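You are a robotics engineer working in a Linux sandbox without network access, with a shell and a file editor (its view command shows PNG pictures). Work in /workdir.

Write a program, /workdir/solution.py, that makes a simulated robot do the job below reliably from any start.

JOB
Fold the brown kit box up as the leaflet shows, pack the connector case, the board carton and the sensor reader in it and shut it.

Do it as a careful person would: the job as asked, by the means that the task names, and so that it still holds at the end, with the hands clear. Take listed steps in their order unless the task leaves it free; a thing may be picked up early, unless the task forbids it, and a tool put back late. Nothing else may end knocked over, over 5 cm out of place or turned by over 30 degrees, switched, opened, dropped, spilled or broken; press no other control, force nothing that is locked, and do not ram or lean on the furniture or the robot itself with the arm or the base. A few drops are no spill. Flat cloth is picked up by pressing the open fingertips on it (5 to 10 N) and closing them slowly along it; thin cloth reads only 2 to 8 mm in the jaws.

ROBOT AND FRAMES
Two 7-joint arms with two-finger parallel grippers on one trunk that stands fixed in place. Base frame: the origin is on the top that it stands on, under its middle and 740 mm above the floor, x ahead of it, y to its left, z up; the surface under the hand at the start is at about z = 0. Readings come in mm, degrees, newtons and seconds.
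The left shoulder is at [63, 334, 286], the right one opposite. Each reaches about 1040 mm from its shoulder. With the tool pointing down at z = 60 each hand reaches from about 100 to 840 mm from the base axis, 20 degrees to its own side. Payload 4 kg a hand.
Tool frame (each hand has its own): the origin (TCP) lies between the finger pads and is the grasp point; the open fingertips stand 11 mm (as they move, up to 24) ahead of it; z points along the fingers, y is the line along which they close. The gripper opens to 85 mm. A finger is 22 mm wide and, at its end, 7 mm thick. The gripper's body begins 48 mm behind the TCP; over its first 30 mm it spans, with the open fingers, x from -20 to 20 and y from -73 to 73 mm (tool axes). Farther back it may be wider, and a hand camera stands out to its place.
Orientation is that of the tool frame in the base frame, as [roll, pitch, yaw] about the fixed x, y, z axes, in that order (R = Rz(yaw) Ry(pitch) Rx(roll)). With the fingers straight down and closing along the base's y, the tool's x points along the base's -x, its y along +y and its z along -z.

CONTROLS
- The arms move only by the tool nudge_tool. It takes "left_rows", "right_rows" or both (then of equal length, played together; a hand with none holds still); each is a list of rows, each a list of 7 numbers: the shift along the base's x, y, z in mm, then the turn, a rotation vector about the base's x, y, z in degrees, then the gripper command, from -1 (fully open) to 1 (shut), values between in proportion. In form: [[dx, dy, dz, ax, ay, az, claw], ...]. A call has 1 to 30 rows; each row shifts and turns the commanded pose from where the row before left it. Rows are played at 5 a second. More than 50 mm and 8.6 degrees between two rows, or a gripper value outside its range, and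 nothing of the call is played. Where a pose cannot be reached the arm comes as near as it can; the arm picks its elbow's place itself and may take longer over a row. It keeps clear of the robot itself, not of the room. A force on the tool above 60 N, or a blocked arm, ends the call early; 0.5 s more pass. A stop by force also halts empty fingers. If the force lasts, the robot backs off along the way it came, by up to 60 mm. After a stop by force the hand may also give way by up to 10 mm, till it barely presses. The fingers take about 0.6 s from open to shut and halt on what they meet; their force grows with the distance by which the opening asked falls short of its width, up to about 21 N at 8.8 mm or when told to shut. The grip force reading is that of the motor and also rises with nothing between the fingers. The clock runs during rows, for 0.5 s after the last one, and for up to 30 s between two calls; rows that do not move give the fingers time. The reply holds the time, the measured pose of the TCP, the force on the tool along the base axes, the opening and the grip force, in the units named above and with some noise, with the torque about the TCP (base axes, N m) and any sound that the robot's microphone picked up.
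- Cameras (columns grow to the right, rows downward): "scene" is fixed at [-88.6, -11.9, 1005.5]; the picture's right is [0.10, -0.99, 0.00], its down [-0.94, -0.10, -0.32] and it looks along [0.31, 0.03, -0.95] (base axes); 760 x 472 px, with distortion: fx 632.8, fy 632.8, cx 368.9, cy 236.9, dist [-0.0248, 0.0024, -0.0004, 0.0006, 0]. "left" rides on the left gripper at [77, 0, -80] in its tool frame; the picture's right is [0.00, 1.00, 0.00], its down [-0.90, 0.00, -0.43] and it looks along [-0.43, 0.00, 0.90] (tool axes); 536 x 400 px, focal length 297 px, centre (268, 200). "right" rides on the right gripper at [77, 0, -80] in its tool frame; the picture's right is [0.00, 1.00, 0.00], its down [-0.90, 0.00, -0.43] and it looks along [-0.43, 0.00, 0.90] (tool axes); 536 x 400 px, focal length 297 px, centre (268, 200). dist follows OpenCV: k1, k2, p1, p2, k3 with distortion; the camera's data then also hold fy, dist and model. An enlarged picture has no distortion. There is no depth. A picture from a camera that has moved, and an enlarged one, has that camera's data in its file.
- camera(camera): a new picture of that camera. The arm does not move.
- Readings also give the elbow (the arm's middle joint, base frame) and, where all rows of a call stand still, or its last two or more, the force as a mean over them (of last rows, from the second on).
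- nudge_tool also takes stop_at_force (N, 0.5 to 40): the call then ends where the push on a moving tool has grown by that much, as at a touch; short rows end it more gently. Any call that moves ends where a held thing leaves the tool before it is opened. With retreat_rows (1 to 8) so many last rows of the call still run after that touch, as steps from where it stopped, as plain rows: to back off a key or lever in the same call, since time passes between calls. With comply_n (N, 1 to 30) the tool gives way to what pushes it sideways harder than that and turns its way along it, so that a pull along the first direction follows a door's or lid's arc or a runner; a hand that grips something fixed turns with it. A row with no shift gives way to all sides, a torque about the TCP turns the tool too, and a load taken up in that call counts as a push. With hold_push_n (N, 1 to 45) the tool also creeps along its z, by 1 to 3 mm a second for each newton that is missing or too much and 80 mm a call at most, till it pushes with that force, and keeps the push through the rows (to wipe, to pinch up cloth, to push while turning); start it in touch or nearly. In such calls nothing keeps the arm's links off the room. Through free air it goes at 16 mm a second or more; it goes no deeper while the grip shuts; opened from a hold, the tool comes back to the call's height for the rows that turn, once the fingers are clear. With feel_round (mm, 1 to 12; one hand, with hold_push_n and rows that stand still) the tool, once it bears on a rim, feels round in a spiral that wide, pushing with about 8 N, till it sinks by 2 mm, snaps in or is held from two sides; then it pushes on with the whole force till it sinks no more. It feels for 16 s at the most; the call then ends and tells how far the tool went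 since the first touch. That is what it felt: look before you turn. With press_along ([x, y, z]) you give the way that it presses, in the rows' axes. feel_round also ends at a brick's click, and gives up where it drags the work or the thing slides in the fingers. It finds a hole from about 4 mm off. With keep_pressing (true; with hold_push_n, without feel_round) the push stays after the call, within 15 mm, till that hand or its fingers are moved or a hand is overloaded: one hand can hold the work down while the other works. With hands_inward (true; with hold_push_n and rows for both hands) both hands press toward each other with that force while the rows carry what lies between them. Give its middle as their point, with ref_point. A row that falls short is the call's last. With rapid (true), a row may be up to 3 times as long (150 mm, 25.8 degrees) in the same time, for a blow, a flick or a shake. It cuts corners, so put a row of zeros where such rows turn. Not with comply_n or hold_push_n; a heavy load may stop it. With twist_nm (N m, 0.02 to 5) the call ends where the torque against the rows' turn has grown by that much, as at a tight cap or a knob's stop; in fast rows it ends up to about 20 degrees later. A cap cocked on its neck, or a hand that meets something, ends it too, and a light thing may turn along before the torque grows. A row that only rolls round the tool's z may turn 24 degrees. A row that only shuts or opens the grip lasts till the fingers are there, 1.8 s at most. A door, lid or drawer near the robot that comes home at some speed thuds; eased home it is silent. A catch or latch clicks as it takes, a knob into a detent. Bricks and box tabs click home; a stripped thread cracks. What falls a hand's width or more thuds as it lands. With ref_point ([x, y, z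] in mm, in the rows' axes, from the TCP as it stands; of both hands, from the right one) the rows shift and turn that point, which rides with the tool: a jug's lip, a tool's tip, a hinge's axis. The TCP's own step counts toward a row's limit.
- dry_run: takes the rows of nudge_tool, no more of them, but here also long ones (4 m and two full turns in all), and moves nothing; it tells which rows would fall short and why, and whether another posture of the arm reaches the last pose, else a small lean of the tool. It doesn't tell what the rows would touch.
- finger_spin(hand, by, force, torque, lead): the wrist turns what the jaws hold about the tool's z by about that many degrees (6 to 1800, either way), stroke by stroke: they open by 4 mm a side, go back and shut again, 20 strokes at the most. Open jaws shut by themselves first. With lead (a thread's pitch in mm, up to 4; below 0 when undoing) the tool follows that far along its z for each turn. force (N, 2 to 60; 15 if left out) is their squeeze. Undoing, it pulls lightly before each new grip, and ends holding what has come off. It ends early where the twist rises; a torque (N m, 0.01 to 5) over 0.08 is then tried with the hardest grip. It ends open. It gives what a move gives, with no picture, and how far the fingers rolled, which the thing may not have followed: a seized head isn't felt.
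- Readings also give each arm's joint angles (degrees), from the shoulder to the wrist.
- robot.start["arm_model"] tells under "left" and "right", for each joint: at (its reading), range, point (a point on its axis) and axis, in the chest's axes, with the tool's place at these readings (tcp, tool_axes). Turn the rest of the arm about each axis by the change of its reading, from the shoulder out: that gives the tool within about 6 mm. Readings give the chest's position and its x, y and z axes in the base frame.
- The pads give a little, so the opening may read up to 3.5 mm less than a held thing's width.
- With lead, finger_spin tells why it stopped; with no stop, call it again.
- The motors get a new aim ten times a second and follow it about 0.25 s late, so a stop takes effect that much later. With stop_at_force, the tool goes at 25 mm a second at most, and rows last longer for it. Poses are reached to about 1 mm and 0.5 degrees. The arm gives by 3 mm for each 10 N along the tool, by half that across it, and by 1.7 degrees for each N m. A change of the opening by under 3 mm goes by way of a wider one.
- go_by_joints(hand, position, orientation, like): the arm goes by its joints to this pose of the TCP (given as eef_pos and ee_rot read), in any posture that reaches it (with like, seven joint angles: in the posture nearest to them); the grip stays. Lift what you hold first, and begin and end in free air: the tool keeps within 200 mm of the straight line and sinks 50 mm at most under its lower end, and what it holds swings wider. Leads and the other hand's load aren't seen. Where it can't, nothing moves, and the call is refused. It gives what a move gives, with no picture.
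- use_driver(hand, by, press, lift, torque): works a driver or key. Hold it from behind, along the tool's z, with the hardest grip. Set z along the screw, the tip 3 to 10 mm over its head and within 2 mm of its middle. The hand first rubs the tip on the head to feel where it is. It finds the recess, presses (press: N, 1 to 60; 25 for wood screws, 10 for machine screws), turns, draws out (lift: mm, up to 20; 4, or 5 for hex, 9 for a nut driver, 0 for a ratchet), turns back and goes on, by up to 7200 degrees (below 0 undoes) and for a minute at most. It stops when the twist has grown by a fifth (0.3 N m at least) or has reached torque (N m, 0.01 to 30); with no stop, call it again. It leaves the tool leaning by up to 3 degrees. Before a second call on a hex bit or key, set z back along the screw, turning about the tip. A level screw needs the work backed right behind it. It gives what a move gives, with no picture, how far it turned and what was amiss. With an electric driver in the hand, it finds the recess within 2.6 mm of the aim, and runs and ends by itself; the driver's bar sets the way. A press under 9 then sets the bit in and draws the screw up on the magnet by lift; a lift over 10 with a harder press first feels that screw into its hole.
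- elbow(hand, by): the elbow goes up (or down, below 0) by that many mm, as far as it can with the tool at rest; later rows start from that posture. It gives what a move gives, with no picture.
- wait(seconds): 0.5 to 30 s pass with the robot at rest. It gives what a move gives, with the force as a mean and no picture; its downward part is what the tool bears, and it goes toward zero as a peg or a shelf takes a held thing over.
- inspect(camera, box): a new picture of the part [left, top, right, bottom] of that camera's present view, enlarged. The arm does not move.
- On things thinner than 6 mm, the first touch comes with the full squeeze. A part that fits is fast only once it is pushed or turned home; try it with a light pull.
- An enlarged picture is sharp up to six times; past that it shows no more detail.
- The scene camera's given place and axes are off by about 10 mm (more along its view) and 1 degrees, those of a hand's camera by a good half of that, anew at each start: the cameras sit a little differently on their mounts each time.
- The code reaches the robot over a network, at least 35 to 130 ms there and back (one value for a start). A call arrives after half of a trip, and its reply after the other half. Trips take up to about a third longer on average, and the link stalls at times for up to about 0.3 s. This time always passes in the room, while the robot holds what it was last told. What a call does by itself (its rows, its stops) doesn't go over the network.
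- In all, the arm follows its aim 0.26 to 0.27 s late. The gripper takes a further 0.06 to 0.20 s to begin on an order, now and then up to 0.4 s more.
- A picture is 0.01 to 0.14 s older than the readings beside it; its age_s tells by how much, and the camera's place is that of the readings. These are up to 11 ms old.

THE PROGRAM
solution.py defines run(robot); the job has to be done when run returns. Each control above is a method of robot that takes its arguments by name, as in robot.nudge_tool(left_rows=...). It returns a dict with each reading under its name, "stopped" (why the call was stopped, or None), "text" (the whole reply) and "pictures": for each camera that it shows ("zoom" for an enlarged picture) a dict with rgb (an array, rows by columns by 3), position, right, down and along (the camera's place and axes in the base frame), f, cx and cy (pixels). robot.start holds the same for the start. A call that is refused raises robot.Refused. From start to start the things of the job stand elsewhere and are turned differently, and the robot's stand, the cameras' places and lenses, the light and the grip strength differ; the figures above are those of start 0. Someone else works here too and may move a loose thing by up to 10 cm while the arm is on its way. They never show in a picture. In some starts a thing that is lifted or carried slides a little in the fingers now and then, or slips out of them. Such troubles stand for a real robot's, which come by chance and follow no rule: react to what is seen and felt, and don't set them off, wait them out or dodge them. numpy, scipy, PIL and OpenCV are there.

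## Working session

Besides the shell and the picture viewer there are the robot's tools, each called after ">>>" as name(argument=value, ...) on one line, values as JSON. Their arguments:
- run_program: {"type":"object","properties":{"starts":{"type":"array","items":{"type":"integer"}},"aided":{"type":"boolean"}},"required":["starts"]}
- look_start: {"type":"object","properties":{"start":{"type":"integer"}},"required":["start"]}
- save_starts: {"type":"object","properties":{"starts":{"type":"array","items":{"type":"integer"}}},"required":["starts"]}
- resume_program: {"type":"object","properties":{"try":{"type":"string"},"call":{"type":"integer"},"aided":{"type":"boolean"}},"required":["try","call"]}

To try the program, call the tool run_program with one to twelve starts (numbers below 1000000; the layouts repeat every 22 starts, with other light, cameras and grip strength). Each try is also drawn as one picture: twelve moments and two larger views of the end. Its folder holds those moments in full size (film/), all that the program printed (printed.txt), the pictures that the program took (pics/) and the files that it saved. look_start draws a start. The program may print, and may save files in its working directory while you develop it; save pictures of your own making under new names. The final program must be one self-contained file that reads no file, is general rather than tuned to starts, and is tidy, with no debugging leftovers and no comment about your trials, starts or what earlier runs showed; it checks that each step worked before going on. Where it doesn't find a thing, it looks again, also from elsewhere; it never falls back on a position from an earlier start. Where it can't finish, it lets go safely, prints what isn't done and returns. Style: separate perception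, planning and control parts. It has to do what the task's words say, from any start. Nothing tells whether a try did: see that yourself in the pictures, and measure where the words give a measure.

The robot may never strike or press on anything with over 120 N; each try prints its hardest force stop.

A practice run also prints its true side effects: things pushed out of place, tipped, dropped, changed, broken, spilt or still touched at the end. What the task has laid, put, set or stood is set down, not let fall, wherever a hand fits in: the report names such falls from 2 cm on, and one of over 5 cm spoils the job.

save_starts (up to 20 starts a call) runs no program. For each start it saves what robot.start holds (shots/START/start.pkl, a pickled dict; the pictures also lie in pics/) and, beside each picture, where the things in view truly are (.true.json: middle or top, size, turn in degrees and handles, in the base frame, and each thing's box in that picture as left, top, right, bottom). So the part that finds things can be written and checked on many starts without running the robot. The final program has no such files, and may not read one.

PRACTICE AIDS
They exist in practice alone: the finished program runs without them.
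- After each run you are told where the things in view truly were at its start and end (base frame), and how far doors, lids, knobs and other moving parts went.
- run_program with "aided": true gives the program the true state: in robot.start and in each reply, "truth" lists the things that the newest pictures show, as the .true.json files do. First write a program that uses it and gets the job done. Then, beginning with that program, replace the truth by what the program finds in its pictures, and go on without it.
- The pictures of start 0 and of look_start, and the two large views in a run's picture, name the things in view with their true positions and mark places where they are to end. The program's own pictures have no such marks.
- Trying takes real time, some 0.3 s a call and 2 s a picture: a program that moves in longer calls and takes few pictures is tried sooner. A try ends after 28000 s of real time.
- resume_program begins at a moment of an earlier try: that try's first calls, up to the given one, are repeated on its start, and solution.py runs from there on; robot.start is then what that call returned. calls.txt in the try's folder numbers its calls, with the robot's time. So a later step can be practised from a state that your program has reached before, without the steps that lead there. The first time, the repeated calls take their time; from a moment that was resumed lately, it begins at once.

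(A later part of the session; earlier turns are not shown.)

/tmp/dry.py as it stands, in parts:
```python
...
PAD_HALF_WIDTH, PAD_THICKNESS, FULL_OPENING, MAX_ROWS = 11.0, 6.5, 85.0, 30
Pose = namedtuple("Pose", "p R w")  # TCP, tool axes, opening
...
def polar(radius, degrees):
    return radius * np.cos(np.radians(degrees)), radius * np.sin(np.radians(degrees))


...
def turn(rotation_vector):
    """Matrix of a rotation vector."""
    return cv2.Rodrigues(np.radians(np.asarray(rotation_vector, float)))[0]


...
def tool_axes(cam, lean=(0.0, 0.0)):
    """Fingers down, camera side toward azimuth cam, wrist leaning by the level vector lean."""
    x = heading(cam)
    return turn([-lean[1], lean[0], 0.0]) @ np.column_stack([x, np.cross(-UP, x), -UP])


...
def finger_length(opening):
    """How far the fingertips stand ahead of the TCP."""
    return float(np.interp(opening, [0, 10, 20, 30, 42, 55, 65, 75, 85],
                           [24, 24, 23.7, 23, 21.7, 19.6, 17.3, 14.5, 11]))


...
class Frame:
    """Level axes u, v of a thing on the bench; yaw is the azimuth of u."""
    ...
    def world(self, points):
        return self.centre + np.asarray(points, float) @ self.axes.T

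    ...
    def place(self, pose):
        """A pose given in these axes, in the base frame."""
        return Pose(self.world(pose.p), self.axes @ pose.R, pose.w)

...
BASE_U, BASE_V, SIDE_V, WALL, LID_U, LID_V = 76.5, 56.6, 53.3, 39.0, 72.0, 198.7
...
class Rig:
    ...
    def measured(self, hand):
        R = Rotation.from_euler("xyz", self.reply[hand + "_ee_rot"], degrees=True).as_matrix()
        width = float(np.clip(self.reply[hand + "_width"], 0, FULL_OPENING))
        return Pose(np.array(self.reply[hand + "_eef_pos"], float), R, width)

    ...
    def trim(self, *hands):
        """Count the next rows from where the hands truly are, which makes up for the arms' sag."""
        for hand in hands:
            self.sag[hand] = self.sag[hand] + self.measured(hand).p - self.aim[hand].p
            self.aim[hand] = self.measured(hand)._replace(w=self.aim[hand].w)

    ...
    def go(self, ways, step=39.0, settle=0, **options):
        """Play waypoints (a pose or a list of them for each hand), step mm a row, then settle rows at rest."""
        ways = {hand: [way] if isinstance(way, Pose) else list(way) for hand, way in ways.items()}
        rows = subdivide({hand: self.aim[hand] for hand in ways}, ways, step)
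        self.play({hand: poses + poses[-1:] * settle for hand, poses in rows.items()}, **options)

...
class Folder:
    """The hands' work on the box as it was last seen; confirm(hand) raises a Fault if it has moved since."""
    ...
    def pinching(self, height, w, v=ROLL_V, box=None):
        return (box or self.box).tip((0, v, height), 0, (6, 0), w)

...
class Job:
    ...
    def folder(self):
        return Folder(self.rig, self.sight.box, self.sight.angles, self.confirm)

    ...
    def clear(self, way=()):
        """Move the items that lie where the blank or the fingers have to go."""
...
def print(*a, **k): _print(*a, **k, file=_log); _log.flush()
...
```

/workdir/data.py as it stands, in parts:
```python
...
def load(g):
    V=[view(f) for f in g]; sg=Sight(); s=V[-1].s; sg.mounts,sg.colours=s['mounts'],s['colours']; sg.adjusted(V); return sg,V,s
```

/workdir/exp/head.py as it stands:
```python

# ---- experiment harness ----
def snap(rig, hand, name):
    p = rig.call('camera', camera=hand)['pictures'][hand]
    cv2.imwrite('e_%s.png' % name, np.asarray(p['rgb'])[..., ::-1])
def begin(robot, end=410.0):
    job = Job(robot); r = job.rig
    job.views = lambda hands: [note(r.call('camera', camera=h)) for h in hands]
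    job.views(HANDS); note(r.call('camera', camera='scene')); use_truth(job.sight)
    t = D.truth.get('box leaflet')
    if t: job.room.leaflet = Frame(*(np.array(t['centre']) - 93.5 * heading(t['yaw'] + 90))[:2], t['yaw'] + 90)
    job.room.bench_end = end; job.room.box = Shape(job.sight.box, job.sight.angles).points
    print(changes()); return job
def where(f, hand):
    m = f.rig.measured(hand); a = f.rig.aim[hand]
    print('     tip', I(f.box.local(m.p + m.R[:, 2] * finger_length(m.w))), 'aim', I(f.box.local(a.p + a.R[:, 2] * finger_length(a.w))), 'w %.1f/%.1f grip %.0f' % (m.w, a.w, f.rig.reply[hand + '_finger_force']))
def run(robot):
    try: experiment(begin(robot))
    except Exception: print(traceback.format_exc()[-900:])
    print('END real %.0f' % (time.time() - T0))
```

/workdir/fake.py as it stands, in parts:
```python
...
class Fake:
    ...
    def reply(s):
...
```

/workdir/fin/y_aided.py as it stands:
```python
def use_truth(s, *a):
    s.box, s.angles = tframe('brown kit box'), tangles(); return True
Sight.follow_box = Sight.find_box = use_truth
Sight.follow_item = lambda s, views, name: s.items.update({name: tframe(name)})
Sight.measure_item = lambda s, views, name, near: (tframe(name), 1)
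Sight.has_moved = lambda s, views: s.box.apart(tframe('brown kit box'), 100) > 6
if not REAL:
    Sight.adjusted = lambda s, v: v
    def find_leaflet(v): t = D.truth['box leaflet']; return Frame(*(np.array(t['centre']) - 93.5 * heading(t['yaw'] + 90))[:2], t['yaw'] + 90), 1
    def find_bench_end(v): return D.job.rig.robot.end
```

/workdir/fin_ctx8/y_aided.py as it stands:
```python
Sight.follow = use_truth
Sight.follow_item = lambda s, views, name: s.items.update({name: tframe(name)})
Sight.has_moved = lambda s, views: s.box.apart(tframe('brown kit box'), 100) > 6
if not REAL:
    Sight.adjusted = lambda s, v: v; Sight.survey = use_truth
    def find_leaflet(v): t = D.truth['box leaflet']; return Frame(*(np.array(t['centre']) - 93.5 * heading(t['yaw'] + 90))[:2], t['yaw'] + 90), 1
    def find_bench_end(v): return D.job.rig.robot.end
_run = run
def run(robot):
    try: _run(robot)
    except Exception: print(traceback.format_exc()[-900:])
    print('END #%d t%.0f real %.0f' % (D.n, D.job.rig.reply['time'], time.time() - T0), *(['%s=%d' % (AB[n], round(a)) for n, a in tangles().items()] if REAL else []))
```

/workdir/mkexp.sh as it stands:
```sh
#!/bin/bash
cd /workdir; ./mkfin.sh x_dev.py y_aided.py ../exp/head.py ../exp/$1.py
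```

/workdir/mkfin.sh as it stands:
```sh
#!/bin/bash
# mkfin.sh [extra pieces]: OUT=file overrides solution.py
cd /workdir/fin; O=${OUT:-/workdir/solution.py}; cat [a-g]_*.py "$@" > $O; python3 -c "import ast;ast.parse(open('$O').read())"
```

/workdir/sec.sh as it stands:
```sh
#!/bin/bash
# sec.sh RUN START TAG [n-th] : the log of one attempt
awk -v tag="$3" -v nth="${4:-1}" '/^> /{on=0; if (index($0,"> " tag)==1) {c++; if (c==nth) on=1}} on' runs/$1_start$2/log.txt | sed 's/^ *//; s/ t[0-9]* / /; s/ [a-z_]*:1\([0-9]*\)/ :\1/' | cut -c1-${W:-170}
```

```bash
cd /workdir && for sn in "5 2" "5 3" "7 2" "16 2" "16 3"; do set -- $sn; echo "=== $1 $2"; ./sec.sh 058 $1 roll_front $2 | grep -v "see still\| J $\|:283\|:284\|:290\|:648\|see sens\|see conn\|see boar\|:244" | sed 's/l F[-0-9 ]* w0 z[0-9.]* r/r/' | cut -c1-150 | head -14; done
```

```text
=== 5 2
> roll_front #267 real 886
#276 :289 r F0 1 0 w42 z67.0 box=(233 -33 1 y0)
#278 :428 r F0 -7 14 w43 z41.2 FW=50 WT=44 IW=78 ffe=87 ns=87 nfe=86 box=(234 -33 1 y0)
#279 :433 r F-1 -13 24 w37 z40.7 FW=53 WT=65 IW=59 fs=90 ffe=98 ns=90 nfe=99 box=(234 -33 1 y1)
#280 :435 r F1 0 2 w55 z37.0 FW=44 WT=94 IW=2 fs=88 ffe=86 ns=88 nfe=84 box=(236 -32 2 y2) stopped in row 7 (right hand): the force on the tool passed
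A motion failed: stopped in row 7 (right hand): the force on the tool passed its limit at 66 N (the readings are from after the stop); the commanded p
#281 :240 r F0 -1 0 w63 z40.8 FW=49 WT=70 IW=6 fs=87 ffe=85
see box 1.1/-0.3 n266 s0.80 FW 50/48 WT 55/70 IW 30/5 fs 89/87 ffe 81/85 ns 88/87 nfe 85/84
=== 5 3
> roll_front #288 real 942
#297 :289 r F0 -1 0 w42 z66.7 WT=72 IW=7 box=(236 -32 1 y2)
#299 :428 r F0 0 2 w42 z36.7 FW=79 WT=88 IW=27 fs=92 ffe=97 ns=90 nfe=89
#300 :433 r F0 -1 0 w35 z31.9 FW=85 WT=87 IW=31 fs=89 ffe=89
#301 :435 r F-1 1 -1 w35 z4.7 FW=87 WT=95 IW=42 fs=90
#302 :436 r F2 -1 3 w10 z5.3 FW=90 WT=73 IW=107 fs=89 ffe=90 nfe=90
#303 :451 r F1 4 0 w10 z12.6 WT=83 IW=97 heard: click, click
#304 :452 r F-4 -2 36 w10 z12.4 WT=84
#305 :455 r F0 0 0 w50 z8.2 FW=89 IW=95
#306 :456 r F0 0 -1 w50 z79.1 
#307 :457 l F0 -1 0 w0 z34.0 box=(236 -32 2 y2)
see box 1.7/-0.3 n244 s0.92 FW 89/89 WT 70/84 IW 99/94 fs 92/88 ffe 89/89 ns 90/89 nfe 83/89
=== 7 2
> roll_front #282 real 878
#291 :289 r F0 0 0 w42 z78.6 IW=30 box=(232 -33 1 y0)
#293 :428 r F-2 0 1 w42 z43.7 FW=82 WT=51 IW=54 fs=84 ffe=88 ns=83 nfe=88
#294 :433 r F1 0 2 w35 z31.5 FW=86 WT=57 IW=65 ffe=89 ns=84 nfe=89
#295 :435 r F-2 1 1 w36 z5.4 FW=85 WT=60 IW=74 fs=86 ns=86
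#296 :436 r F0 3 -2 w9 z4.1 FW=91 WT=58 IW=121 fs=87 ffe=90 ns=87 nfe=90
#297 :451 r F1 3 0 w9 z12.5 IW=122
#298 :452 r F-3 -2 35 w9 z12.0 WT=60 IW=119
#299 :451 r F1 1 1 w9 z12.7 WT=58 IW=122
#300 :452 r F-2 -4 35 w9 z11.0 WT=60 IW=119
#301 :451 r F1 3 0 w9 z12.6 WT=58 IW=121 fs=88 ns=88
#302 :452 r F-4 -2 35 w9 z11.1 WT=60 IW=119
#303 :455 r F0 -2 1 w51 z9.0 FW=70 WT=32 IW=71 fs=87 ffe=87 ns=86 nfe=87
#304 :456 r F-1 0 0 w50 z78.6 FW=52 fs=86 ffe=84 ns=85 nfe=83
=== 16 2
> roll_front #271 real 939
#280 :289 r F0 0 0 w42 z77.6 WT=45 box=(233 -33 1 y0)
#282 :428 r F-1 0 2 w42 z42.4 FW=86 WT=76 IW=24 ffe=92 ns=86 nfe=90
#283 :433 r F0 -1 3 w35 z31.1 FW=87 WT=89 IW=28 fs=88 ffe=90 ns=88
#284 :435 r F-1 3 2 w36 z4.6 FW=88 WT=98 IW=37 fs=90 ffe=89 ns=90 nfe=89
#285 :436 r F-2 1 2 w9 z5.2 FW=90 WT=71 IW=109 fs=89 ffe=90 nfe=90
#286 :451 r F-1 3 1 w10 z13.0 WT=77 IW=103 box=(233 -34 1 y0)
#287 :452 r F-2 -2 30 w9 z9.6 WT=83 IW=98 heard: click, click
#288 :455 r F0 -1 0 w50 z8.0 FW=89 IW=96
#289 :456 r F0 0 0 w50 z78.7 
#290 :457 l F0 1 0 w0 z35.3 box=(233 -34 2 y0)
see box 0.5/0.1 n268 s0.96 FW 89/89 WT 75/82 IW 99/96 fs 90/89 ffe 89/89 ns 92/89 nfe 70/89
=== 16 3
```

```bash
cd /workdir
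cat > exp/roll4.py <<'E'
import json
V = json.load(open('/workdir/exp/var.json'))
def experiment(job):
    rig = job.rig; b = job.sight.box; dv, dz = V.get('dv', 0), V.get('dz', 0)
    job.sight.box = Frame(*b.world((0, dv, 0))[:2], b.yaw); job.sight.box.centre[2] = dz
    f = job.folder(); A = f.astride
    rig.aim[RIGHT] = rig.aim[RIGHT]._replace(w=42.0); rig.trim(RIGHT)
    def wall(a):
        reach, height = polar(82, a)
        return A(-BASE_V - reach - np.interp(a, (20, 90), (4, 8)), height - 14)
    def roof(a):
        reach, height = polar(33, a)
        return A(-BASE_V + reach - polar(8, a)[1], 42.5 + height)
    rig.go({RIGHT: [wall(a) for a in range(20, 91, 10)]}, 10)
    rig.go({RIGHT: [roof(a) for a in range(75, -1, -15)]}, 6)
    for way, step in V['ways']:
        rig.go({RIGHT: [A(v, z, w, u) for v, z, w, u in way]}, step, 1)
        where(f, RIGHT)
    rig.sounds.clear()
    for _ in range(2 if 6 < rig.measured(RIGHT).w < 12 else 0):
        rig.go({RIGHT: [f.pinching(z, w) for z, w in ((4, 14), (4, 14), (4, 14), (12, 14), (12, 0))]}, 4, 3)
        rig.go({RIGHT: f.pinching(-2, 0)}, 3, 1)
        if "click" in rig.sounds: break
E
cat > exp/var.json <<'E'
{"dv":2,"ways":[[[[-24.5,35,42,24],[-24.5,30,35,24]],8],
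[[[-26,20,33,8]],5],[[[-29,10,30,-8]],5],[[[-31,3.5,28,4]],4],
[[[-35,3.5,24,-8],[-39,3.5,20,2],[-43,3.5,16,0],[-48,3.5,11,0],[-50.5,3.5,6,0],[-53.5,3.5,0,0],[-53.5,3.5,0,0]],4]]}
E
cat > exr.sh <<'X'
#!/bin/bash
# exr.sh [n]: the last n experiments
for d in $(ls -d runs/* | tail -${1:-1}); do echo "== $d"; python3 - $d <<'E'
import sys,re
st={}
for l in open(sys.argv[1]+'/log.txt'):
    st.update(re.findall(r'\b(FW|WT|IW|fs|ns|ffe|nfe)=(-?\d+)',l))
    m=re.search(r' r F(\S+ \S+ \S+) w(\d+) z(\S+)',l)
    if m: print('\nF',m.group(1),'w'+m.group(2),'z'+m.group(3),'|',st['FW'],st['WT'],st['IW'],'=%d'%(int(st['FW'])+int(st['WT'])+int(st['IW'])-180),'s',st['fs'],st['ns'],'e',st['ffe'],st['nfe'],'CLICK' if 'click' in l else '','STOP' if 'stopped' in l else '', ''.join(re.findall(r'box=\(.*?\)',l)),end='')
    elif 'Error' in l or 'Fault' in l or 'tip' in l or 'failed' in l: print(' ',l.strip()[:150],end='')
print()
E
done
X
./mkexp.sh roll4
```

```text
(no output)
```

>>> resume_program(try="058_start16", call=252, aided=true)

```text
start 16: the program ran to its end; ended at 571 s after 12 calls; force stops 0; side effects: kit box is still touched; kit box front is still touched; kit box inner is still touched; picture: runs/060_start16/film.png
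truly, at the start (base frame, mm): brown kit box middle [94.0, 139.0, 2.0], turned -90.0 degrees; connector case middle [192.0, 318.0, 9.0], turned -4.0 degrees; brown kit box inside top [95.0, 139.0, 3.0], turned -90.0 degrees; board carton middle [242.0, 431.0, 9.0], turned 134.0 degrees; sensor reader middle [191.0, -109.0, 9.0], turned 135.0 degrees; box leaflet middle [490.0, 121.0, 133.0], turned -84.0 degrees; brown kit box lid flap middle [307.0, 139.0, 2.0], turned to 0.0 degrees (shut 90.0, open 0.0); brown kit box right lid wing middle [243.0, 53.0, 2.0], turned to 0.0 degrees (shut 90.0, open 0.0); brown kit box lid middle [241.0, 139.0, 2.0], turned to -0.0 degrees (shut 90.0, open 0.0); brown kit box right back ear middle [169.0, 43.0, 2.0], turned to 0.0 degrees (shut 90.0, open 0.0); hub hood middle [245.0, 825.0, 40.0], turned -90.0 degrees; brown kit box left lid wing middle [244.0, 225.0, 2.0], turned to 0.0 degrees (shut 90.0, open 0.0); brown kit box back wall middle [170.0, 139.0, 2.0], turned to -0.0 degrees (shut 90.0, open 0.0); brown kit box right side middle [93.0, 43.0, 2.0], turned to 0.0 degrees (shut 90.0, open 0.0); brown kit box left back ear middle [170.0, 235.0, 2.0], turned to 0.0 degrees (shut 90.0, open 0.0)
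truly, at the end (base frame, mm): brown kit box middle [232.0, -33.0, 1.0], turned 0.0 degrees; connector case middle [322.0, 354.0, 9.0], turned -89.0 degrees; brown kit box inside top [232.0, -32.0, 3.0], turned 0.0 degrees; board carton middle [324.0, 278.0, 9.0], turned 90.0 degrees; sensor reader middle [325.0, -245.0, 9.0], turned 89.0 degrees; brown kit box wall top middle [232.0, -86.0, 41.0], turned to 81.0 degrees (shut 90.0, open 0.0); brown kit box inner wall middle [232.0, -83.0, 22.0], turned to 99.6 degrees (shut 90.0, open 0.0); brown kit box front wall middle [232.0, -90.0, 21.0], turned to 90.6 degrees (shut 90.0, open 0.0); brown kit box back wall middle [232.0, 43.0, 2.0], turned to 0.4 degrees (shut 90.0, open 0.0); brown kit box right front ear middle [285.0, -86.0, 22.0], turned to 89.9 degrees (shut 90.0, open 0.0); brown kit box left front ear middle [180.0, -87.0, 21.0], turned to 89.9 degrees (shut 90.0, open 0.0); brown kit box right back ear middle [287.0, 23.0, 21.0], turned to 82.7 degrees (shut 90.0, open 0.0); brown kit box left back ear middle [178.0, 24.0, 21.0], turned to 80.4 degrees (shut 90.0, open 0.0); brown kit box right side middle [309.0, -33.0, 21.0], turned to 88.5 degrees (shut 90.0, open 0.0); brown kit box left side middle [156.0, -33.0, 21.0], turned to 90.0 degrees (shut 90.0, open 0.0); brown kit box lid middle [232.0, 114.0, 2.0], turned to 0.0 degrees (shut 90.0, open 0.0)
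truly, parts that move: brown kit box lid flap turns from 90 (shut) to 0 (open) degrees: 0 at the start, 0 to 0.1 on the way, 0.1 at the end; brown kit box right lid wing turns from 90 (shut) to 0 (open) degrees: 0 at the start, 0 to 0.2 on the way, 0.2 at the end; brown kit box lid turns from 90 (shut) to 0 (open) degrees: -0 at the start, -0 to 0.4 on the way, 0 at the end; brown kit box right back ear turns from 90 (shut) to 0 (open) degrees: 0 at the start, -76.1 to 157.9 on the way, 82.7 at the end; brown kit box left lid wing turns from 90 (shut) to 0 (open) degrees: 0 at the start, 0 to 0.6 on the way, 0.5 at the end; brown kit box back wall turns from 90 (shut) to 0 (open) degrees: -0 at the start, -0.2 to 0.4 on the way, 0.4 at the end; brown kit box right side turns from 90 (shut) to 0 (open) degrees: 0 at the start, 0 to 160.2 on the way, 88.5 at the end; brown kit box left back ear turns from 90 (shut) to 0 (open) degrees: 0 at the start, -78.4 to 154.3 on the way, 80.4 at the end
```

>>> resume_program(try="058_start7", call=261, aided=true)

```text
start 7: the program ran to its end; ended at 582 s after 12 calls; force stops 0; side effects: kit box is still touched; kit box front is still touched; kit box roll is still touched; kit box inner is still touched; picture: runs/061_start7/film.png
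truly, at the start (base frame, mm): brown kit box middle [167.0, 18.0, 2.0], turned -2.0 degrees; connector case middle [320.0, 218.0, 9.0], turned -154.0 degrees; brown kit box inside top [167.0, 19.0, 3.0], turned -2.0 degrees; board carton middle [239.0, 339.0, 9.0], turned 129.0 degrees; sensor reader middle [242.0, -243.0, 9.0], turned 148.0 degrees; box leaflet middle [514.0, 119.0, 133.0], turned -92.0 degrees; brown kit box right side middle [263.0, 14.0, 2.0], turned to 0.0 degrees (shut 90.0, open 0.0); brown kit box right front ear middle [260.0, -63.0, 2.0], turned to -0.0 degrees (shut 90.0, open 0.0); brown kit box right back ear middle [266.0, 89.0, 2.0], turned to 0.0 degrees (shut 90.0, open 0.0); brown kit box right lid wing middle [259.0, 164.0, 2.0], turned to 0.0 degrees (shut 90.0, open 0.0); brown kit box front wall middle [164.0, -59.0, 2.0], turned to -0.0 degrees (shut 90.0, open 0.0); brown kit box wall top middle [163.0, -81.0, 2.0], turned to -0.0 degrees (shut 90.0, open 0.0); brown kit box back wall middle [170.0, 94.0, 2.0], turned to -0.0 degrees (shut 90.0, open 0.0); brown kit box inner wall middle [162.0, -104.0, 2.0], turned to 0.0 degrees (shut 90.0, open 0.0); brown kit box lid middle [173.0, 165.0, 2.0], turned to -0.0 degrees (shut 90.0, open 0.0); brown kit box left side middle [71.0, 21.0, 2.0], turned to 0.0 degrees (shut 90.0, open 0.0)
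truly, at the end (base frame, mm): brown kit box middle [232.0, -33.0, 1.0], turned 0.0 degrees; connector case middle [321.0, 278.0, 9.0], turned -90.0 degrees; brown kit box inside top [232.0, -31.0, 3.0], turned 0.0 degrees; board carton middle [320.0, 355.0, 9.0], turned 90.0 degrees; sensor reader middle [325.0, -246.0, 9.0], turned 90.0 degrees; brown kit box front wall middle [232.0, -94.0, 21.0], turned to 75.9 degrees (shut 90.0, open 0.0); brown kit box wall top middle [232.0, -98.0, 43.0], turned to 28.1 degrees (shut 90.0, open 0.0); brown kit box inner wall middle [232.0, -79.0, 53.0], turned to 56.1 degrees (shut 90.0, open 0.0); brown kit box left front ear middle [178.0, -87.0, 23.0], turned to 87.4 degrees (shut 90.0, open 0.0); brown kit box back wall middle [231.0, 44.0, 1.0], turned to 0.4 degrees (shut 90.0, open 0.0); brown kit box right front ear middle [286.0, -86.0, 22.0], turned to 87.8 degrees (shut 90.0, open 0.0); brown kit box right back ear middle [287.0, 24.0, 22.0], turned to 82.5 degrees (shut 90.0, open 0.0); brown kit box left back ear middle [175.0, 24.0, 22.0], turned to 81.3 degrees (shut 90.0, open 0.0); brown kit box right side middle [310.0, -32.0, 21.0], turned to 86.7 degrees (shut 90.0, open 0.0); brown kit box left side middle [154.0, -33.0, 21.0], turned to 85.4 degrees (shut 90.0, open 0.0); brown kit box lid middle [231.0, 115.0, 2.0], turned to 0.1 degrees (shut 90.0, open 0.0)
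truly, parts that move: brown kit box right side turns from 90 (shut) to 0 (open) degrees: 0 at the start, 0 to 87.5 on the way, 86.7 at the end; brown kit box right front ear turns from 90 (shut) to 0 (open) degrees: -0 at the start, -0 to 102 on the way, 87.8 at the end; brown kit box right back ear turns from 90 (shut) to 0 (open) degrees: 0 at the start, 0 to 82.5 on the way, 82.5 at the end; brown kit box right lid wing turns from 90 (shut) to 0 (open) degrees: 0 at the start, 0 to 0 on the way, 0 at the end; brown kit box front wall turns from 90 (shut) to 0 (open) degrees: -0 at the start, -0 to 91.8 on the way, 75.9 at the end; brown kit box wall top turns from 90 (shut) to 0 (open) degrees: -0 at the start, -0 to 76.1 on the way, 28.1 at the end; brown kit box back wall turns from 90 (shut) to 0 (open) degrees: -0 at the start, -0 to 0.4 on the way, 0.4 at the end; brown kit box inner wall turns from 90 (shut) to 0 (open) degrees: 0 at the start, 0 to 62.8 on the way, 56.1 at the end
```

```bash
cd /workdir && ./exr.sh 2
```

```text
== runs/060_start16

F 1 -3 0 w42 z69.2 | 91 8 6 =-75 s 83 83 e 91 91   
F -2 0 5 w45 z47.0 | 92 64 14 =-10 s 82 82 e 102 102   
F -1 -5 13 w39 z36.7 | 91 73 27 =11 s 86 86 e 99 99     tip 24 -42 37 aim 24 -42 31 w 39.3/35.0 grip 7
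F 4 -6 4 w35 z23.6 | 91 90 38 =39 s 89 89 e 94 94     tip 10 -43 24 aim 8 -42 21 w 35.0/33.0 grip 4
F 6 -4 4 w32 z13.6 | 91 97 43 =51 s 90 90 e 93 93     tip -5 -44 14 aim -8 -44 11 w 31.7/30.0 grip 4
F -5 -4 5 w30 z6.9 | 91 98 49 =58 s 90 90 e 92 92     tip 0 -46 7 aim 4 -45 5 w 29.5/28.0 grip 4
F -2 -6 5 w9 z6.4 | 90 71 109 =90 s 89 90 e 90 90     tip -2 -56 7 aim 0 -54 5 w 9.2/0.0 grip 19
F 1 -6 1 w10 z14.1 | 90 80 100 =90 s 88 90 e 90 90 CLICK  
F 1 -10 29 w10 z9.2 | 91 81 100 =92 s 88 90 e 90 90   
== runs/061_start7

F 0 -2 1 w42 z70.2 | 91 6 4 =-79 s 83 82 e 90 90   
F -1 1 7 w44 z47.4 | 92 63 15 =-10 s 82 82 e 102 102   
F -2 -4 11 w38 z35.5 | 91 60 49 =20 s 84 84 e 99 99     tip 24 -42 36 aim 24 -42 31 w 37.7/35.0 grip 5
F -3 -2 3 w34 z28.1 | 90 63 60 =33 s 86 86 e 94 94  STOP 
F 2 0 2 w34 z21.3 | 90 69 63 =42 s 86 86 e 94 94     tip 11 -43 21 aim 8 -42 21 w 33.8/33.0 grip 2
F 0 0 1 w35 z13.1 | 86 76 62 =44 s 88 88 e 89 89  STOP 
F 3 -6 8 w36 z14.1 | 89 21 44 =-26 s 87 86 e 89 89     tip -6 -46 14 aim -8 -44 11 w 35.8/30.0 grip 14
F -15 -5 16 w38 z9.6 | 89 21 49 =-21 s 87 86 e 89 89     tip -5 -47 10 aim 4 -45 5 w 37.8/28.0 grip 17
F -8 -4 8 w38 z8.0 | 76 28 56 =-20 s 87 85 e 88 87   box=(232 -33 1 y0)  tip -3 -56 8 aim 0 -54 5 w 37.5/0.0 grip 16
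```

```bash
cd /workdir && cat > exp/roll5.py <<'E'
import json
def astride(self, v, z, w=42.0, u=24.0, tilt=0.0):
    lean = np.interp(v, (-130, -60), (16, 6)) + tilt / 4
    R = turn([tilt, 0, 0]) @ tool_axes(0, (lean, 0))
    return self.box.place(Pose([u, v, z + polar(PAD_HALF_WIDTH, lean)[1]] - R @ [0, -w / 2, finger_length(w)], R, w))
Folder.astride = astride
def experiment(job):
    rig = job.rig; b = job.sight.box
    V = json.load(open('/workdir/exp/var.json')); V.update(V.get('by', {}).get('%d' % rig.reply['time'], {})); print('time', rig.reply['time'])
    dv, dz = V.get('dv', 0), V.get('dz', 0)
    job.sight.box = Frame(*b.world((0, dv, 0))[:2], b.yaw); job.sight.box.centre[2] = dz
    f = job.folder(); A = f.astride
    rig.aim[RIGHT] = rig.aim[RIGHT]._replace(w=42.0); rig.trim(RIGHT)
    def wall(a):
        reach, height = polar(82, a)
        return A(-BASE_V - reach - np.interp(a, (20, 90), (4, 8)), height - 14)
    def roof(a):
        reach, height = polar(33, a)
        return A(-BASE_V + reach - polar(8, a)[1], 42.5 + height)
    def backed(v, z, u, tilt=0):
        return A(v, z, (v + 58.6) / polar(1, tilt)[0], u, tilt)
    rig.go({RIGHT: [wall(a) for a in range(20, 91, 10)]}, 10)
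    rig.go({RIGHT: [roof(a) for a in range(75, -1, -15)]}, 6)
    for way, step in V['ways']:
        rig.go({RIGHT: [backed(*x) for x in way]}, step, 1)
    rig.sounds.clear()
    z = V['ways'][-1][0][-1][1]
    rig.go({RIGHT: [f.pinching(z, 6, -53.5), f.pinching(z, 0)]}, 4, 3)
    for _ in range(2 if 6 < rig.measured(RIGHT).w < 12 else 0):
        rig.go({RIGHT: f.pinching(-3, 0)}, 3, 1)
        if "click" in rig.sounds: break
        rig.go({RIGHT: [f.pinching(z, w) for z, w in ((4, 14), (4, 14), (4, 14), (12, 14), (12, 0))]}, 4, 3)
        if "click" in rig.sounds: break
E
cat > exp/var.json <<'E'
{"dv":0,"ways":[[[[-24.5,39,24,30]],8],[[[-32,38,8,30],[-39.5,35,-8,30]],5],[[[-33,35,8,25],[-26,26,24,5]],5],
[[[-29,17,8]],5],[[[-34,10.5,-8]],5],[[[-39,7.5,4]],4],[[[-44,8,-6],[-48,9,0]],4]]}
E
./mkexp.sh roll5
```

```text
(no output)
```

>>> resume_program(try="058_start7", call=261, aided=true)

```text
start 7: the program ran to its end; ended at 562 s after 6 calls; force stops 0; side effects: kit box is still touched; kit box inner is still touched; picture: runs/062_start7/film.png
truly, at the start (base frame, mm): brown kit box middle [167.0, 18.0, 2.0], turned -2.0 degrees; connector case middle [320.0, 218.0, 9.0], turned -154.0 degrees; brown kit box inside top [167.0, 19.0, 3.0], turned -2.0 degrees; board carton middle [239.0, 339.0, 9.0], turned 129.0 degrees; sensor reader middle [242.0, -243.0, 9.0], turned 148.0 degrees; box leaflet middle [514.0, 119.0, 133.0], turned -92.0 degrees; brown kit box right side middle [263.0, 14.0, 2.0], turned to 0.0 degrees (shut 90.0, open 0.0); brown kit box right front ear middle [260.0, -63.0, 2.0], turned to -0.0 degrees (shut 90.0, open 0.0); brown kit box right back ear middle [266.0, 89.0, 2.0], turned to 0.0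 degrees (shut 90.0, open 0.0); brown kit box right lid wing middle [259.0, 164.0, 2.0], turned to 0.0 degrees (shut 90.0, open 0.0); brown kit box front wall middle [164.0, -59.0, 2.0], turned to -0.0 degrees (shut 90.0, open 0.0); brown kit box wall top middle [163.0, -81.0, 2.0], turned to -0.0 degrees (shut 90.0, open 0.0); brown kit box back wall middle [170.0, 94.0, 2.0], turned to -0.0 degrees (shut 90.0, open 0.0); brown kit box inner wall middle [162.0, -104.0, 2.0], turned to 0.0 degrees (shut 90.0, open 0.0); brown kit box lid middle [173.0, 165.0, 2.0], turned to -0.0 degrees (shut 90.0, open 0.0); brown kit box left side middle [71.0, 21.0, 2.0], turned to 0.0 degrees (shut 90.0, open 0.0)
truly, at the end (base frame, mm): brown kit box middle [231.0, -33.0, 2.0], turned 0.0 degrees; connector case middle [321.0, 278.0, 9.0], turned -90.0 degrees; brown kit box inside top [231.0, -31.0, 3.0], turned 0.0 degrees; board carton middle [320.0, 355.0, 9.0], turned 90.0 degrees; sensor reader middle [325.0, -246.0, 9.0], turned 90.0 degrees; brown kit box wall top middle [232.0, -85.0, 41.0], turned to 76.5 degrees (shut 90.0, open 0.0); brown kit box inner wall middle [232.0, -63.0, 42.0], turned to 10.9 degrees (shut 90.0, open 0.0); brown kit box right front ear middle [286.0, -81.0, 23.0], turned to 100.7 degrees (shut 90.0, open 0.0); brown kit box front wall middle [232.0, -89.0, 21.0], turned to 91.1 degrees (shut 90.0, open 0.0); brown kit box back wall middle [231.0, 44.0, 2.0], turned to 0.3 degrees (shut 90.0, open 0.0); brown kit box right back ear middle [287.0, 24.0, 22.0], turned to 82.5 degrees (shut 90.0, open 0.0); brown kit box left back ear middle [175.0, 24.0, 22.0], turned to 81.3 degrees (shut 90.0, open 0.0); brown kit box right side middle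 [309.0, -32.0, 21.0], turned to 86.0 degrees (shut 90.0, open 0.0); brown kit box left side middle [153.0, -33.0, 21.0], turned to 86.0 degrees (shut 90.0, open 0.0); brown kit box left front ear middle [178.0, -82.0, 23.0], turned to 100.7 degrees (shut 90.0, open 0.0); brown kit box lid middle [230.0, 115.0, 2.0], turned to 0.1 degrees (shut 90.0, open 0.0)
truly, parts that move: brown kit box right side turns from 90 (shut) to 0 (open) degrees: 0 at the start, 0 to 86 on the way, 86 at the end; brown kit box right front ear turns from 90 (shut) to 0 (open) degrees: -0 at the start, -0 to 102 on the way, 100.7 at the end; brown kit box right back ear turns from 90 (shut) to 0 (open) degrees: 0 at the start, 0 to 82.5 on the way, 82.5 at the end; brown kit box right lid wing turns from 90 (shut) to 0 (open) degrees: 0 at the start, 0 to 0 on the way, 0 at the end; brown kit box front wall turns from 90 (shut) to 0 (open) degrees: -0 at the start, -0 to 91.8 on the way, 91.1 at the end; brown kit box wall top turns from 90 (shut) to 0 (open) degrees: -0 at the start, -0 to 76.5 on the way, 76.5 at the end; brown kit box back wall turns from 90 (shut) to 0 (open) degrees: -0 at the start, -0 to 0.4 on the way, 0.3 at the end; brown kit box inner wall turns from 90 (shut) to 0 (open) degrees: 0 at the start, 0 to 14.6 on the way, 10.9 at the end
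```

```bash
cd /workdir && ./exr.sh 1; grep "^  !\|^time" runs/062*/log.txt
```

```text
== runs/062_start7

F 1 -1 1 w42 z69.4 | 90 6 4 =-80 s 83 82 e 90 90   
F -1 1 7 w44 z47.7 | 92 64 15 =-9 s 82 82 e 102 102   
F 1 0 1 w42 z36.4 | 91 76 12 =-1 s 86 86 e 101 101  STOP box=(231 -33 2 y0)  raise Fault(reply["stopped"] or "a pose was out of reach")  <run_path>.Fault: stopped in row 4 (right hand): the arm was blocked (upper arm on something outside); the commanded pose is now the measured one
time 553.0
```

```bash
cd /workdir; cat > exp/var.json <<'E'
{"dv":-2.5,"ways":[[[[-24.5,35,24],[-24.5,30,24]],8],[[[-26,24,16]],5],
[[[-29,17,2]],5],[[[-34,10.5,-10]],5],[[[-39,7.5,2]],4],[[[-44,8,-8],[-48,9,0]],4]], "by":{"553":{"dv":0}}}
E
```

```text
(no output)
```

>>> resume_program(try="058_start16", call=252, aided=true)

```text
start 16: the program ran to its end; ended at 577 s after 15 calls; force stops 0; side effects: kit box is still touched; kit box front is still touched; kit box inner is still touched; picture: runs/063_start16/film.png
truly, at the start (base frame, mm): brown kit box middle [94.0, 139.0, 2.0], turned -90.0 degrees; connector case middle [192.0, 318.0, 9.0], turned -4.0 degrees; brown kit box inside top [95.0, 139.0, 3.0], turned -90.0 degrees; board carton middle [242.0, 431.0, 9.0], turned 134.0 degrees; sensor reader middle [191.0, -109.0, 9.0], turned 135.0 degrees; box leaflet middle [490.0, 121.0, 133.0], turned -84.0 degrees; brown kit box lid flap middle [307.0, 139.0, 2.0], turned to 0.0 degrees (shut 90.0, open 0.0); brown kit box right lid wing middle [243.0, 53.0, 2.0], turned to 0.0 degrees (shut 90.0, open 0.0); brown kit box lid middle [241.0, 139.0, 2.0], turned to -0.0 degrees (shut 90.0, open 0.0); brown kit box right back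 ear middle [169.0, 43.0, 2.0], turned to 0.0 degrees (shut 90.0, open 0.0); hub hood middle [245.0, 825.0, 40.0], turned -90.0 degrees; brown kit box left lid wing middle [244.0, 225.0, 2.0], turned to 0.0 degrees (shut 90.0, open 0.0); brown kit box back wall middle [170.0, 139.0, 2.0], turned to -0.0 degrees (shut 90.0, open 0.0); brown kit box right side middle [93.0, 43.0, 2.0], turned to 0.0 degrees (shut 90.0, open 0.0); brown kit box left back ear middle [170.0, 235.0, 2.0], turned to 0.0 degrees (shut 90.0, open 0.0)
truly, at the end (base frame, mm): brown kit box middle [233.0, -34.0, 1.0], turned 0.0 degrees; connector case middle [322.0, 354.0, 9.0], turned -89.0 degrees; brown kit box inside top [233.0, -32.0, 3.0], turned 0.0 degrees; board carton middle [324.0, 278.0, 9.0], turned 90.0 degrees; sensor reader middle [325.0, -245.0, 9.0], turned 89.0 degrees; brown kit box inner wall middle [233.0, -84.0, 22.0], turned to 99.0 degrees (shut 90.0, open 0.0); brown kit box wall top middle [233.0, -87.0, 41.0], turned to 81.6 degrees (shut 90.0, open 0.0); brown kit box front wall middle [233.0, -91.0, 21.0], turned to 89.5 degrees (shut 90.0, open 0.0); brown kit box back wall middle [232.0, 42.0, 2.0], turned to 0.5 degrees (shut 90.0, open 0.0); brown kit box right front ear middle [285.0, -87.0, 21.0], turned to 89.5 degrees (shut 90.0, open 0.0); brown kit box left front ear middle [181.0, -88.0, 21.0], turned to 89.5 degrees (shut 90.0, open 0.0); brown kit box right back ear middle [287.0, 22.0, 21.0], turned to 82.7 degrees (shut 90.0, open 0.0); brown kit box left back ear middle [178.0, 23.0, 21.0], turned to 80.4 degrees (shut 90.0, open 0.0); brown kit box right side middle [309.0, -34.0, 21.0], turned to 89.3 degrees (shut 90.0, open 0.0); brown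 kit box left side middle [156.0, -34.0, 21.0], turned to 90.5 degrees (shut 90.0, open 0.0); brown kit box lid middle [232.0, 113.0, 2.0], turned to 0.0 degrees (shut 90.0, open 0.0)
truly, parts that move: brown kit box lid flap turns from 90 (shut) to 0 (open) degrees: 0 at the start, 0 to 0 on the way, 0 at the end; brown kit box right lid wing turns from 90 (shut) to 0 (open) degrees: 0 at the start, 0 to 0 on the way, 0 at the end; brown kit box lid turns from 90 (shut) to 0 (open) degrees: -0 at the start, -0 to 0.1 on the way, 0 at the end; brown kit box right back ear turns from 90 (shut) to 0 (open) degrees: 0 at the start, 0 to 82.7 on the way, 82.7 at the end; brown kit box left lid wing turns from 90 (shut) to 0 (open) degrees: 0 at the start, 0 to 0 on the way, 0 at the end; brown kit box back wall turns from 90 (shut) to 0 (open) degrees: -0 at the start, -0 to 0.5 on the way, 0.5 at the end; brown kit box right side turns from 90 (shut) to 0 (open) degrees: 0 at the start, 0 to 90.8 on the way, 89.3 at the end; brown kit box left back ear turns from 90 (shut) to 0 (open) degrees: 0 at the start, 0 to 80.4 on the way, 80.4 at the end
```

>>> resume_program(try="058_start7", call=261, aided=true)

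```text
start 7: the program ran to its end; ended at 576 s after 15 calls; force stops 0; side effects: kit box is still touched; kit box front is still touched; kit box inner is still touched; picture: runs/064_start7/film.png
truly, at the start (base frame, mm): brown kit box middle [167.0, 18.0, 2.0], turned -2.0 degrees; connector case middle [320.0, 218.0, 9.0], turned -154.0 degrees; brown kit box inside top [167.0, 19.0, 3.0], turned -2.0 degrees; board carton middle [239.0, 339.0, 9.0], turned 129.0 degrees; sensor reader middle [242.0, -243.0, 9.0], turned 148.0 degrees; box leaflet middle [514.0, 119.0, 133.0], turned -92.0 degrees; brown kit box right side middle [263.0, 14.0, 2.0], turned to 0.0 degrees (shut 90.0, open 0.0); brown kit box right front ear middle [260.0, -63.0, 2.0], turned to -0.0 degrees (shut 90.0, open 0.0); brown kit box right back ear middle [266.0, 89.0, 2.0], turned to 0.0 degrees (shut 90.0, open 0.0); brown kit box right lid wing middle [259.0, 164.0, 2.0], turned to 0.0 degrees (shut 90.0, open 0.0); brown kit box front wall middle [164.0, -59.0, 2.0], turned to -0.0 degrees (shut 90.0, open 0.0); brown kit box wall top middle [163.0, -81.0, 2.0], turned to -0.0 degrees (shut 90.0, open 0.0); brown kit box back wall middle [170.0, 94.0, 2.0], turned to -0.0 degrees (shut 90.0, open 0.0); brown kit box inner wall middle [162.0, -104.0, 2.0], turned to 0.0 degrees (shut 90.0, open 0.0); brown kit box lid middle [173.0, 165.0, 2.0], turned to -0.0 degrees (shut 90.0, open 0.0); brown kit box left side middle [71.0, 21.0, 2.0], turned to 0.0 degrees (shut 90.0, open 0.0)
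truly, at the end (base frame, mm): brown kit box middle [232.0, -33.0, 1.0], turned 0.0 degrees; connector case middle [321.0, 278.0, 9.0], turned -90.0 degrees; brown kit box inside top [232.0, -31.0, 3.0], turned 0.0 degrees; board carton middle [320.0, 355.0, 9.0], turned 90.0 degrees; sensor reader middle [325.0, -246.0, 9.0], turned 90.0 degrees; brown kit box inner wall middle [232.0, -83.0, 22.0], turned to 99.7 degrees (shut 90.0, open 0.0); brown kit box front wall middle [232.0, -90.0, 21.0], turned to 89.9 degrees (shut 90.0, open 0.0); brown kit box wall top middle [232.0, -86.0, 41.0], turned to 80.9 degrees (shut 90.0, open 0.0); brown kit box back wall middle [231.0, 43.0, 2.0], turned to 0.4 degrees (shut 90.0, open 0.0); brown kit box right front ear middle [284.0, -86.0, 21.0], turned to 89.5 degrees (shut 90.0, open 0.0); brown kit box left front ear middle [179.0, -87.0, 22.0], turned to 89.5 degrees (shut 90.0, open 0.0); brown kit box right back ear middle [286.0, 24.0, 21.0], turned to 82.5 degrees (shut 90.0, open 0.0); brown kit box left back ear middle [176.0, 23.0, 21.0], turned to 81.3 degrees (shut 90.0, open 0.0); brown kit box right side middle [308.0, -32.0, 21.0], turned to 89.2 degrees (shut 90.0, open 0.0); brown kit box left side middle [154.0, -33.0, 21.0], turned to 88.4 degrees (shut 90.0, open 0.0); brown kit box lid middle [231.0, 114.0, 2.0], turned to 0.1 degrees (shut 90.0, open 0.0)
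truly, parts that move: brown kit box right side turns from 90 (shut) to 0 (open) degrees: 0 at the start, 0 to 90.1 on the way, 89.2 at the end; brown kit box right front ear turns from 90 (shut) to 0 (open) degrees: -0 at the start, -0 to 102.1 on the way, 89.5 at the end; brown kit box right back ear turns from 90 (shut) to 0 (open) degrees: 0 at the start, 0 to 82.5 on the way, 82.5 at the end; brown kit box right lid wing turns from 90 (shut) to 0 (open) degrees: 0 at the start, 0 to 0 on the way, 0 at the end; brown kit box front wall turns from 90 (shut) to 0 (open) degrees: -0 at the start, -0 to 91.8 on the way, 89.9 at the end; brown kit box wall top turns from 90 (shut) to 0 (open) degrees: -0 at the start, -0 to 97.8 on the way, 80.9 at the end; brown kit box back wall turns from 90 (shut) to 0 (open) degrees: -0 at the start, -0 to 0.4 on the way, 0.4 at the end; brown kit box inner wall turns from 90 (shut) to 0 (open) degrees: 0 at the start, 0 to 108.1 on the way, 99.7 at the end
```

```bash
cd /workdir && ./exr.sh 2
```

```text
== runs/063_start16

F 1 -1 0 w43 z69.4 | 89 5 4 =-82 s 83 83 e 89 89   
F -1 0 5 w44 z46.3 | 91 69 13 =-7 s 84 84 e 101 101   
F 0 0 4 w36 z34.0 | 91 92 16 =19 s 90 90 e 95 95   
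F 4 0 5 w34 z28.9 | 91 98 19 =28 s 91 91 e 94 94   
F -1 -1 2 w31 z20.7 | 91 98 33 =42 s 91 91 e 92 92  STOP 
F -1 0 4 w32 z20.4 | 91 98 34 =43 s 91 91 e 91 91  STOP 
F 3 4 2 w30 z18.5 | 88 98 39 =45 s 91 91 e 89 89   
F 2 3 0 w26 z12.2 | 88 98 54 =60 s 91 91 e 89 89   box=(232 -34 1 y0)
F -8 8 7 w23 z10.1 | 88 97 59 =64 s 91 91 e 89 89   
F -6 8 4 w15 z11.2 | 89 74 97 =80 s 90 91 e 89 90   
F -4 5 5 w10 z10.7 | 90 75 105 =90 s 89 90 e 90 90   box=(233 -34 1 y0)
F -5 2 27 w10 z7.0 | 90 82 99 =91 s 89 90 e 90 90 CLICK  
== runs/064_start7

F 0 -1 1 w42 z70.3 | 90 5 4 =-81 s 83 82 e 90 90   
F -1 1 6 w44 z47.4 | 92 64 14 =-10 s 82 82 e 102 102   
F 0 -2 10 w36 z35.6 | 91 73 32 =16 s 86 86 e 98 98   
F 0 -2 2 w35 z29.8 | 89 85 33 =27 s 88 88 e 91 92  STOP 
F -1 0 0 w33 z25.8 | 89 92 32 =33 s 89 89 e 89 90  STOP 
F 2 1 2 w33 z25.9 | 89 92 32 =33 s 89 89 e 90 90   
F 1 3 3 w30 z19.2 | 89 97 38 =44 s 90 90 e 90 90   
F 3 1 2 w25 z13.2 | 89 98 52 =59 s 90 90 e 90 90   
F -9 4 6 w22 z10.9 | 89 97 59 =65 s 90 90 e 90 90   
F -5 5 4 w15 z11.9 | 89 75 94 =78 s 89 88 e 89 89   
F -6 1 7 w9 z11.6 | 90 72 108 =90 s 89 88 e 90 90   
F -5 -1 22 w9 z4.4 | 90 81 100 =91 s 89 88 e 90 90 CLICK  box=(232 -33 1 y0)
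```

```bash
cd /workdir && cat > exp/var.json <<'E'
{"dv":3,"dz":-1,"ways":[[[[-24.5,35,24],[-24.5,30,24]],8],[[[-26,24,16]],5],
[[[-29,17,2]],5],[[[-34,10.5,-10]],5],[[[-39,7.5,2]],4],[[[-44,8,-8],[-48,9,0]],4]], "by":{"553":{"dv":2.5,"dz":0}}}
E
```

```text
(no output)
```

>>> resume_program(try="058_start16", call=252, aided=true)

```text
start 16: the program ran to its end; ended at 577 s after 12 calls; force stops 0; side effects: kit box is still touched; kit box front is still touched; kit box inner is still touched; picture: runs/065_start16/film.png
truly, at the start (base frame, mm): brown kit box middle [94.0, 139.0, 2.0], turned -90.0 degrees; connector case middle [192.0, 318.0, 9.0], turned -4.0 degrees; brown kit box inside top [95.0, 139.0, 3.0], turned -90.0 degrees; board carton middle [242.0, 431.0, 9.0], turned 134.0 degrees; sensor reader middle [191.0, -109.0, 9.0], turned 135.0 degrees; box leaflet middle [490.0, 121.0, 133.0], turned -84.0 degrees; brown kit box lid flap middle [307.0, 139.0, 2.0], turned to 0.0 degrees (shut 90.0, open 0.0); brown kit box right lid wing middle [243.0, 53.0, 2.0], turned to 0.0 degrees (shut 90.0, open 0.0); brown kit box lid middle [241.0, 139.0, 2.0], turned to -0.0 degrees (shut 90.0, open 0.0); brown kit box right back ear middle [169.0, 43.0, 2.0], turned to 0.0 degrees (shut 90.0, open 0.0); hub hood middle [245.0, 825.0, 40.0], turned -90.0 degrees; brown kit box left lid wing middle [244.0, 225.0, 2.0], turned to 0.0 degrees (shut 90.0, open 0.0); brown kit box back wall middle [170.0, 139.0, 2.0], turned to -0.0 degrees (shut 90.0, open 0.0); brown kit box right side middle [93.0, 43.0, 2.0], turned to 0.0 degrees (shut 90.0, open 0.0); brown kit box left back ear middle [170.0, 235.0, 2.0], turned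 to 0.0 degrees (shut 90.0, open 0.0)
truly, at the end (base frame, mm): brown kit box middle [232.0, -33.0, 1.0], turned 0.0 degrees; connector case middle [322.0, 354.0, 9.0], turned -89.0 degrees; brown kit box inside top [232.0, -32.0, 3.0], turned 0.0 degrees; board carton middle [324.0, 278.0, 9.0], turned 90.0 degrees; sensor reader middle [325.0, -245.0, 9.0], turned 89.0 degrees; brown kit box wall top middle [233.0, -89.0, 41.0], turned to 77.8 degrees (shut 90.0, open 0.0); brown kit box front wall middle [233.0, -91.0, 21.0], turned to 86.2 degrees (shut 90.0, open 0.0); brown kit box inner wall middle [233.0, -67.0, 43.0], turned to 15.0 degrees (shut 90.0, open 0.0); brown kit box back wall middle [232.0, 43.0, 1.0], turned to 0.4 degrees (shut 90.0, open 0.0); brown kit box right front ear middle [286.0, -86.0, 22.0], turned to 90.3 degrees (shut 90.0, open 0.0); brown kit box left front ear middle [179.0, -87.0, 22.0], turned to 89.8 degrees (shut 90.0, open 0.0); brown kit box right back ear middle [288.0, 23.0, 22.0], turned to 82.7 degrees (shut 90.0, open 0.0); brown kit box left back ear middle [177.0, 23.0, 22.0], turned to 80.4 degrees (shut 90.0, open 0.0); brown kit box right side middle [310.0, -33.0, 21.0], turned to 86.6 degrees (shut 90.0, open 0.0); brown kit box left side middle [155.0, -34.0, 21.0], turned to 86.7 degrees (shut 90.0, open 0.0); brown kit box lid middle [232.0, 114.0, 2.0], turned to 0.0 degrees (shut 90.0, open 0.0)
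truly, parts that move: brown kit box lid flap turns from 90 (shut) to 0 (open) degrees: 0 at the start, 0 to 0 on the way, 0 at the end; brown kit box right lid wing turns from 90 (shut) to 0 (open) degrees: 0 at the start, 0 to 0 on the way, 0 at the end; brown kit box lid turns from 90 (shut) to 0 (open) degrees: -0 at the start, -0 to 0.1 on the way, 0 at the end; brown kit box right back ear turns from 90 (shut) to 0 (open) degrees: 0 at the start, 0 to 82.7 on the way, 82.7 at the end; brown kit box left lid wing turns from 90 (shut) to 0 (open) degrees: 0 at the start, 0 to 0 on the way, 0 at the end; brown kit box back wall turns from 90 (shut) to 0 (open) degrees: -0 at the start, -0 to 0.4 on the way, 0.4 at the end; brown kit box right side turns from 90 (shut) to 0 (open) degrees: 0 at the start, 0 to 86.6 on the way, 86.6 at the end; brown kit box left back ear turns from 90 (shut) to 0 (open) degrees: 0 at the start, 0 to 80.4 on the way, 80.4 at the end
```

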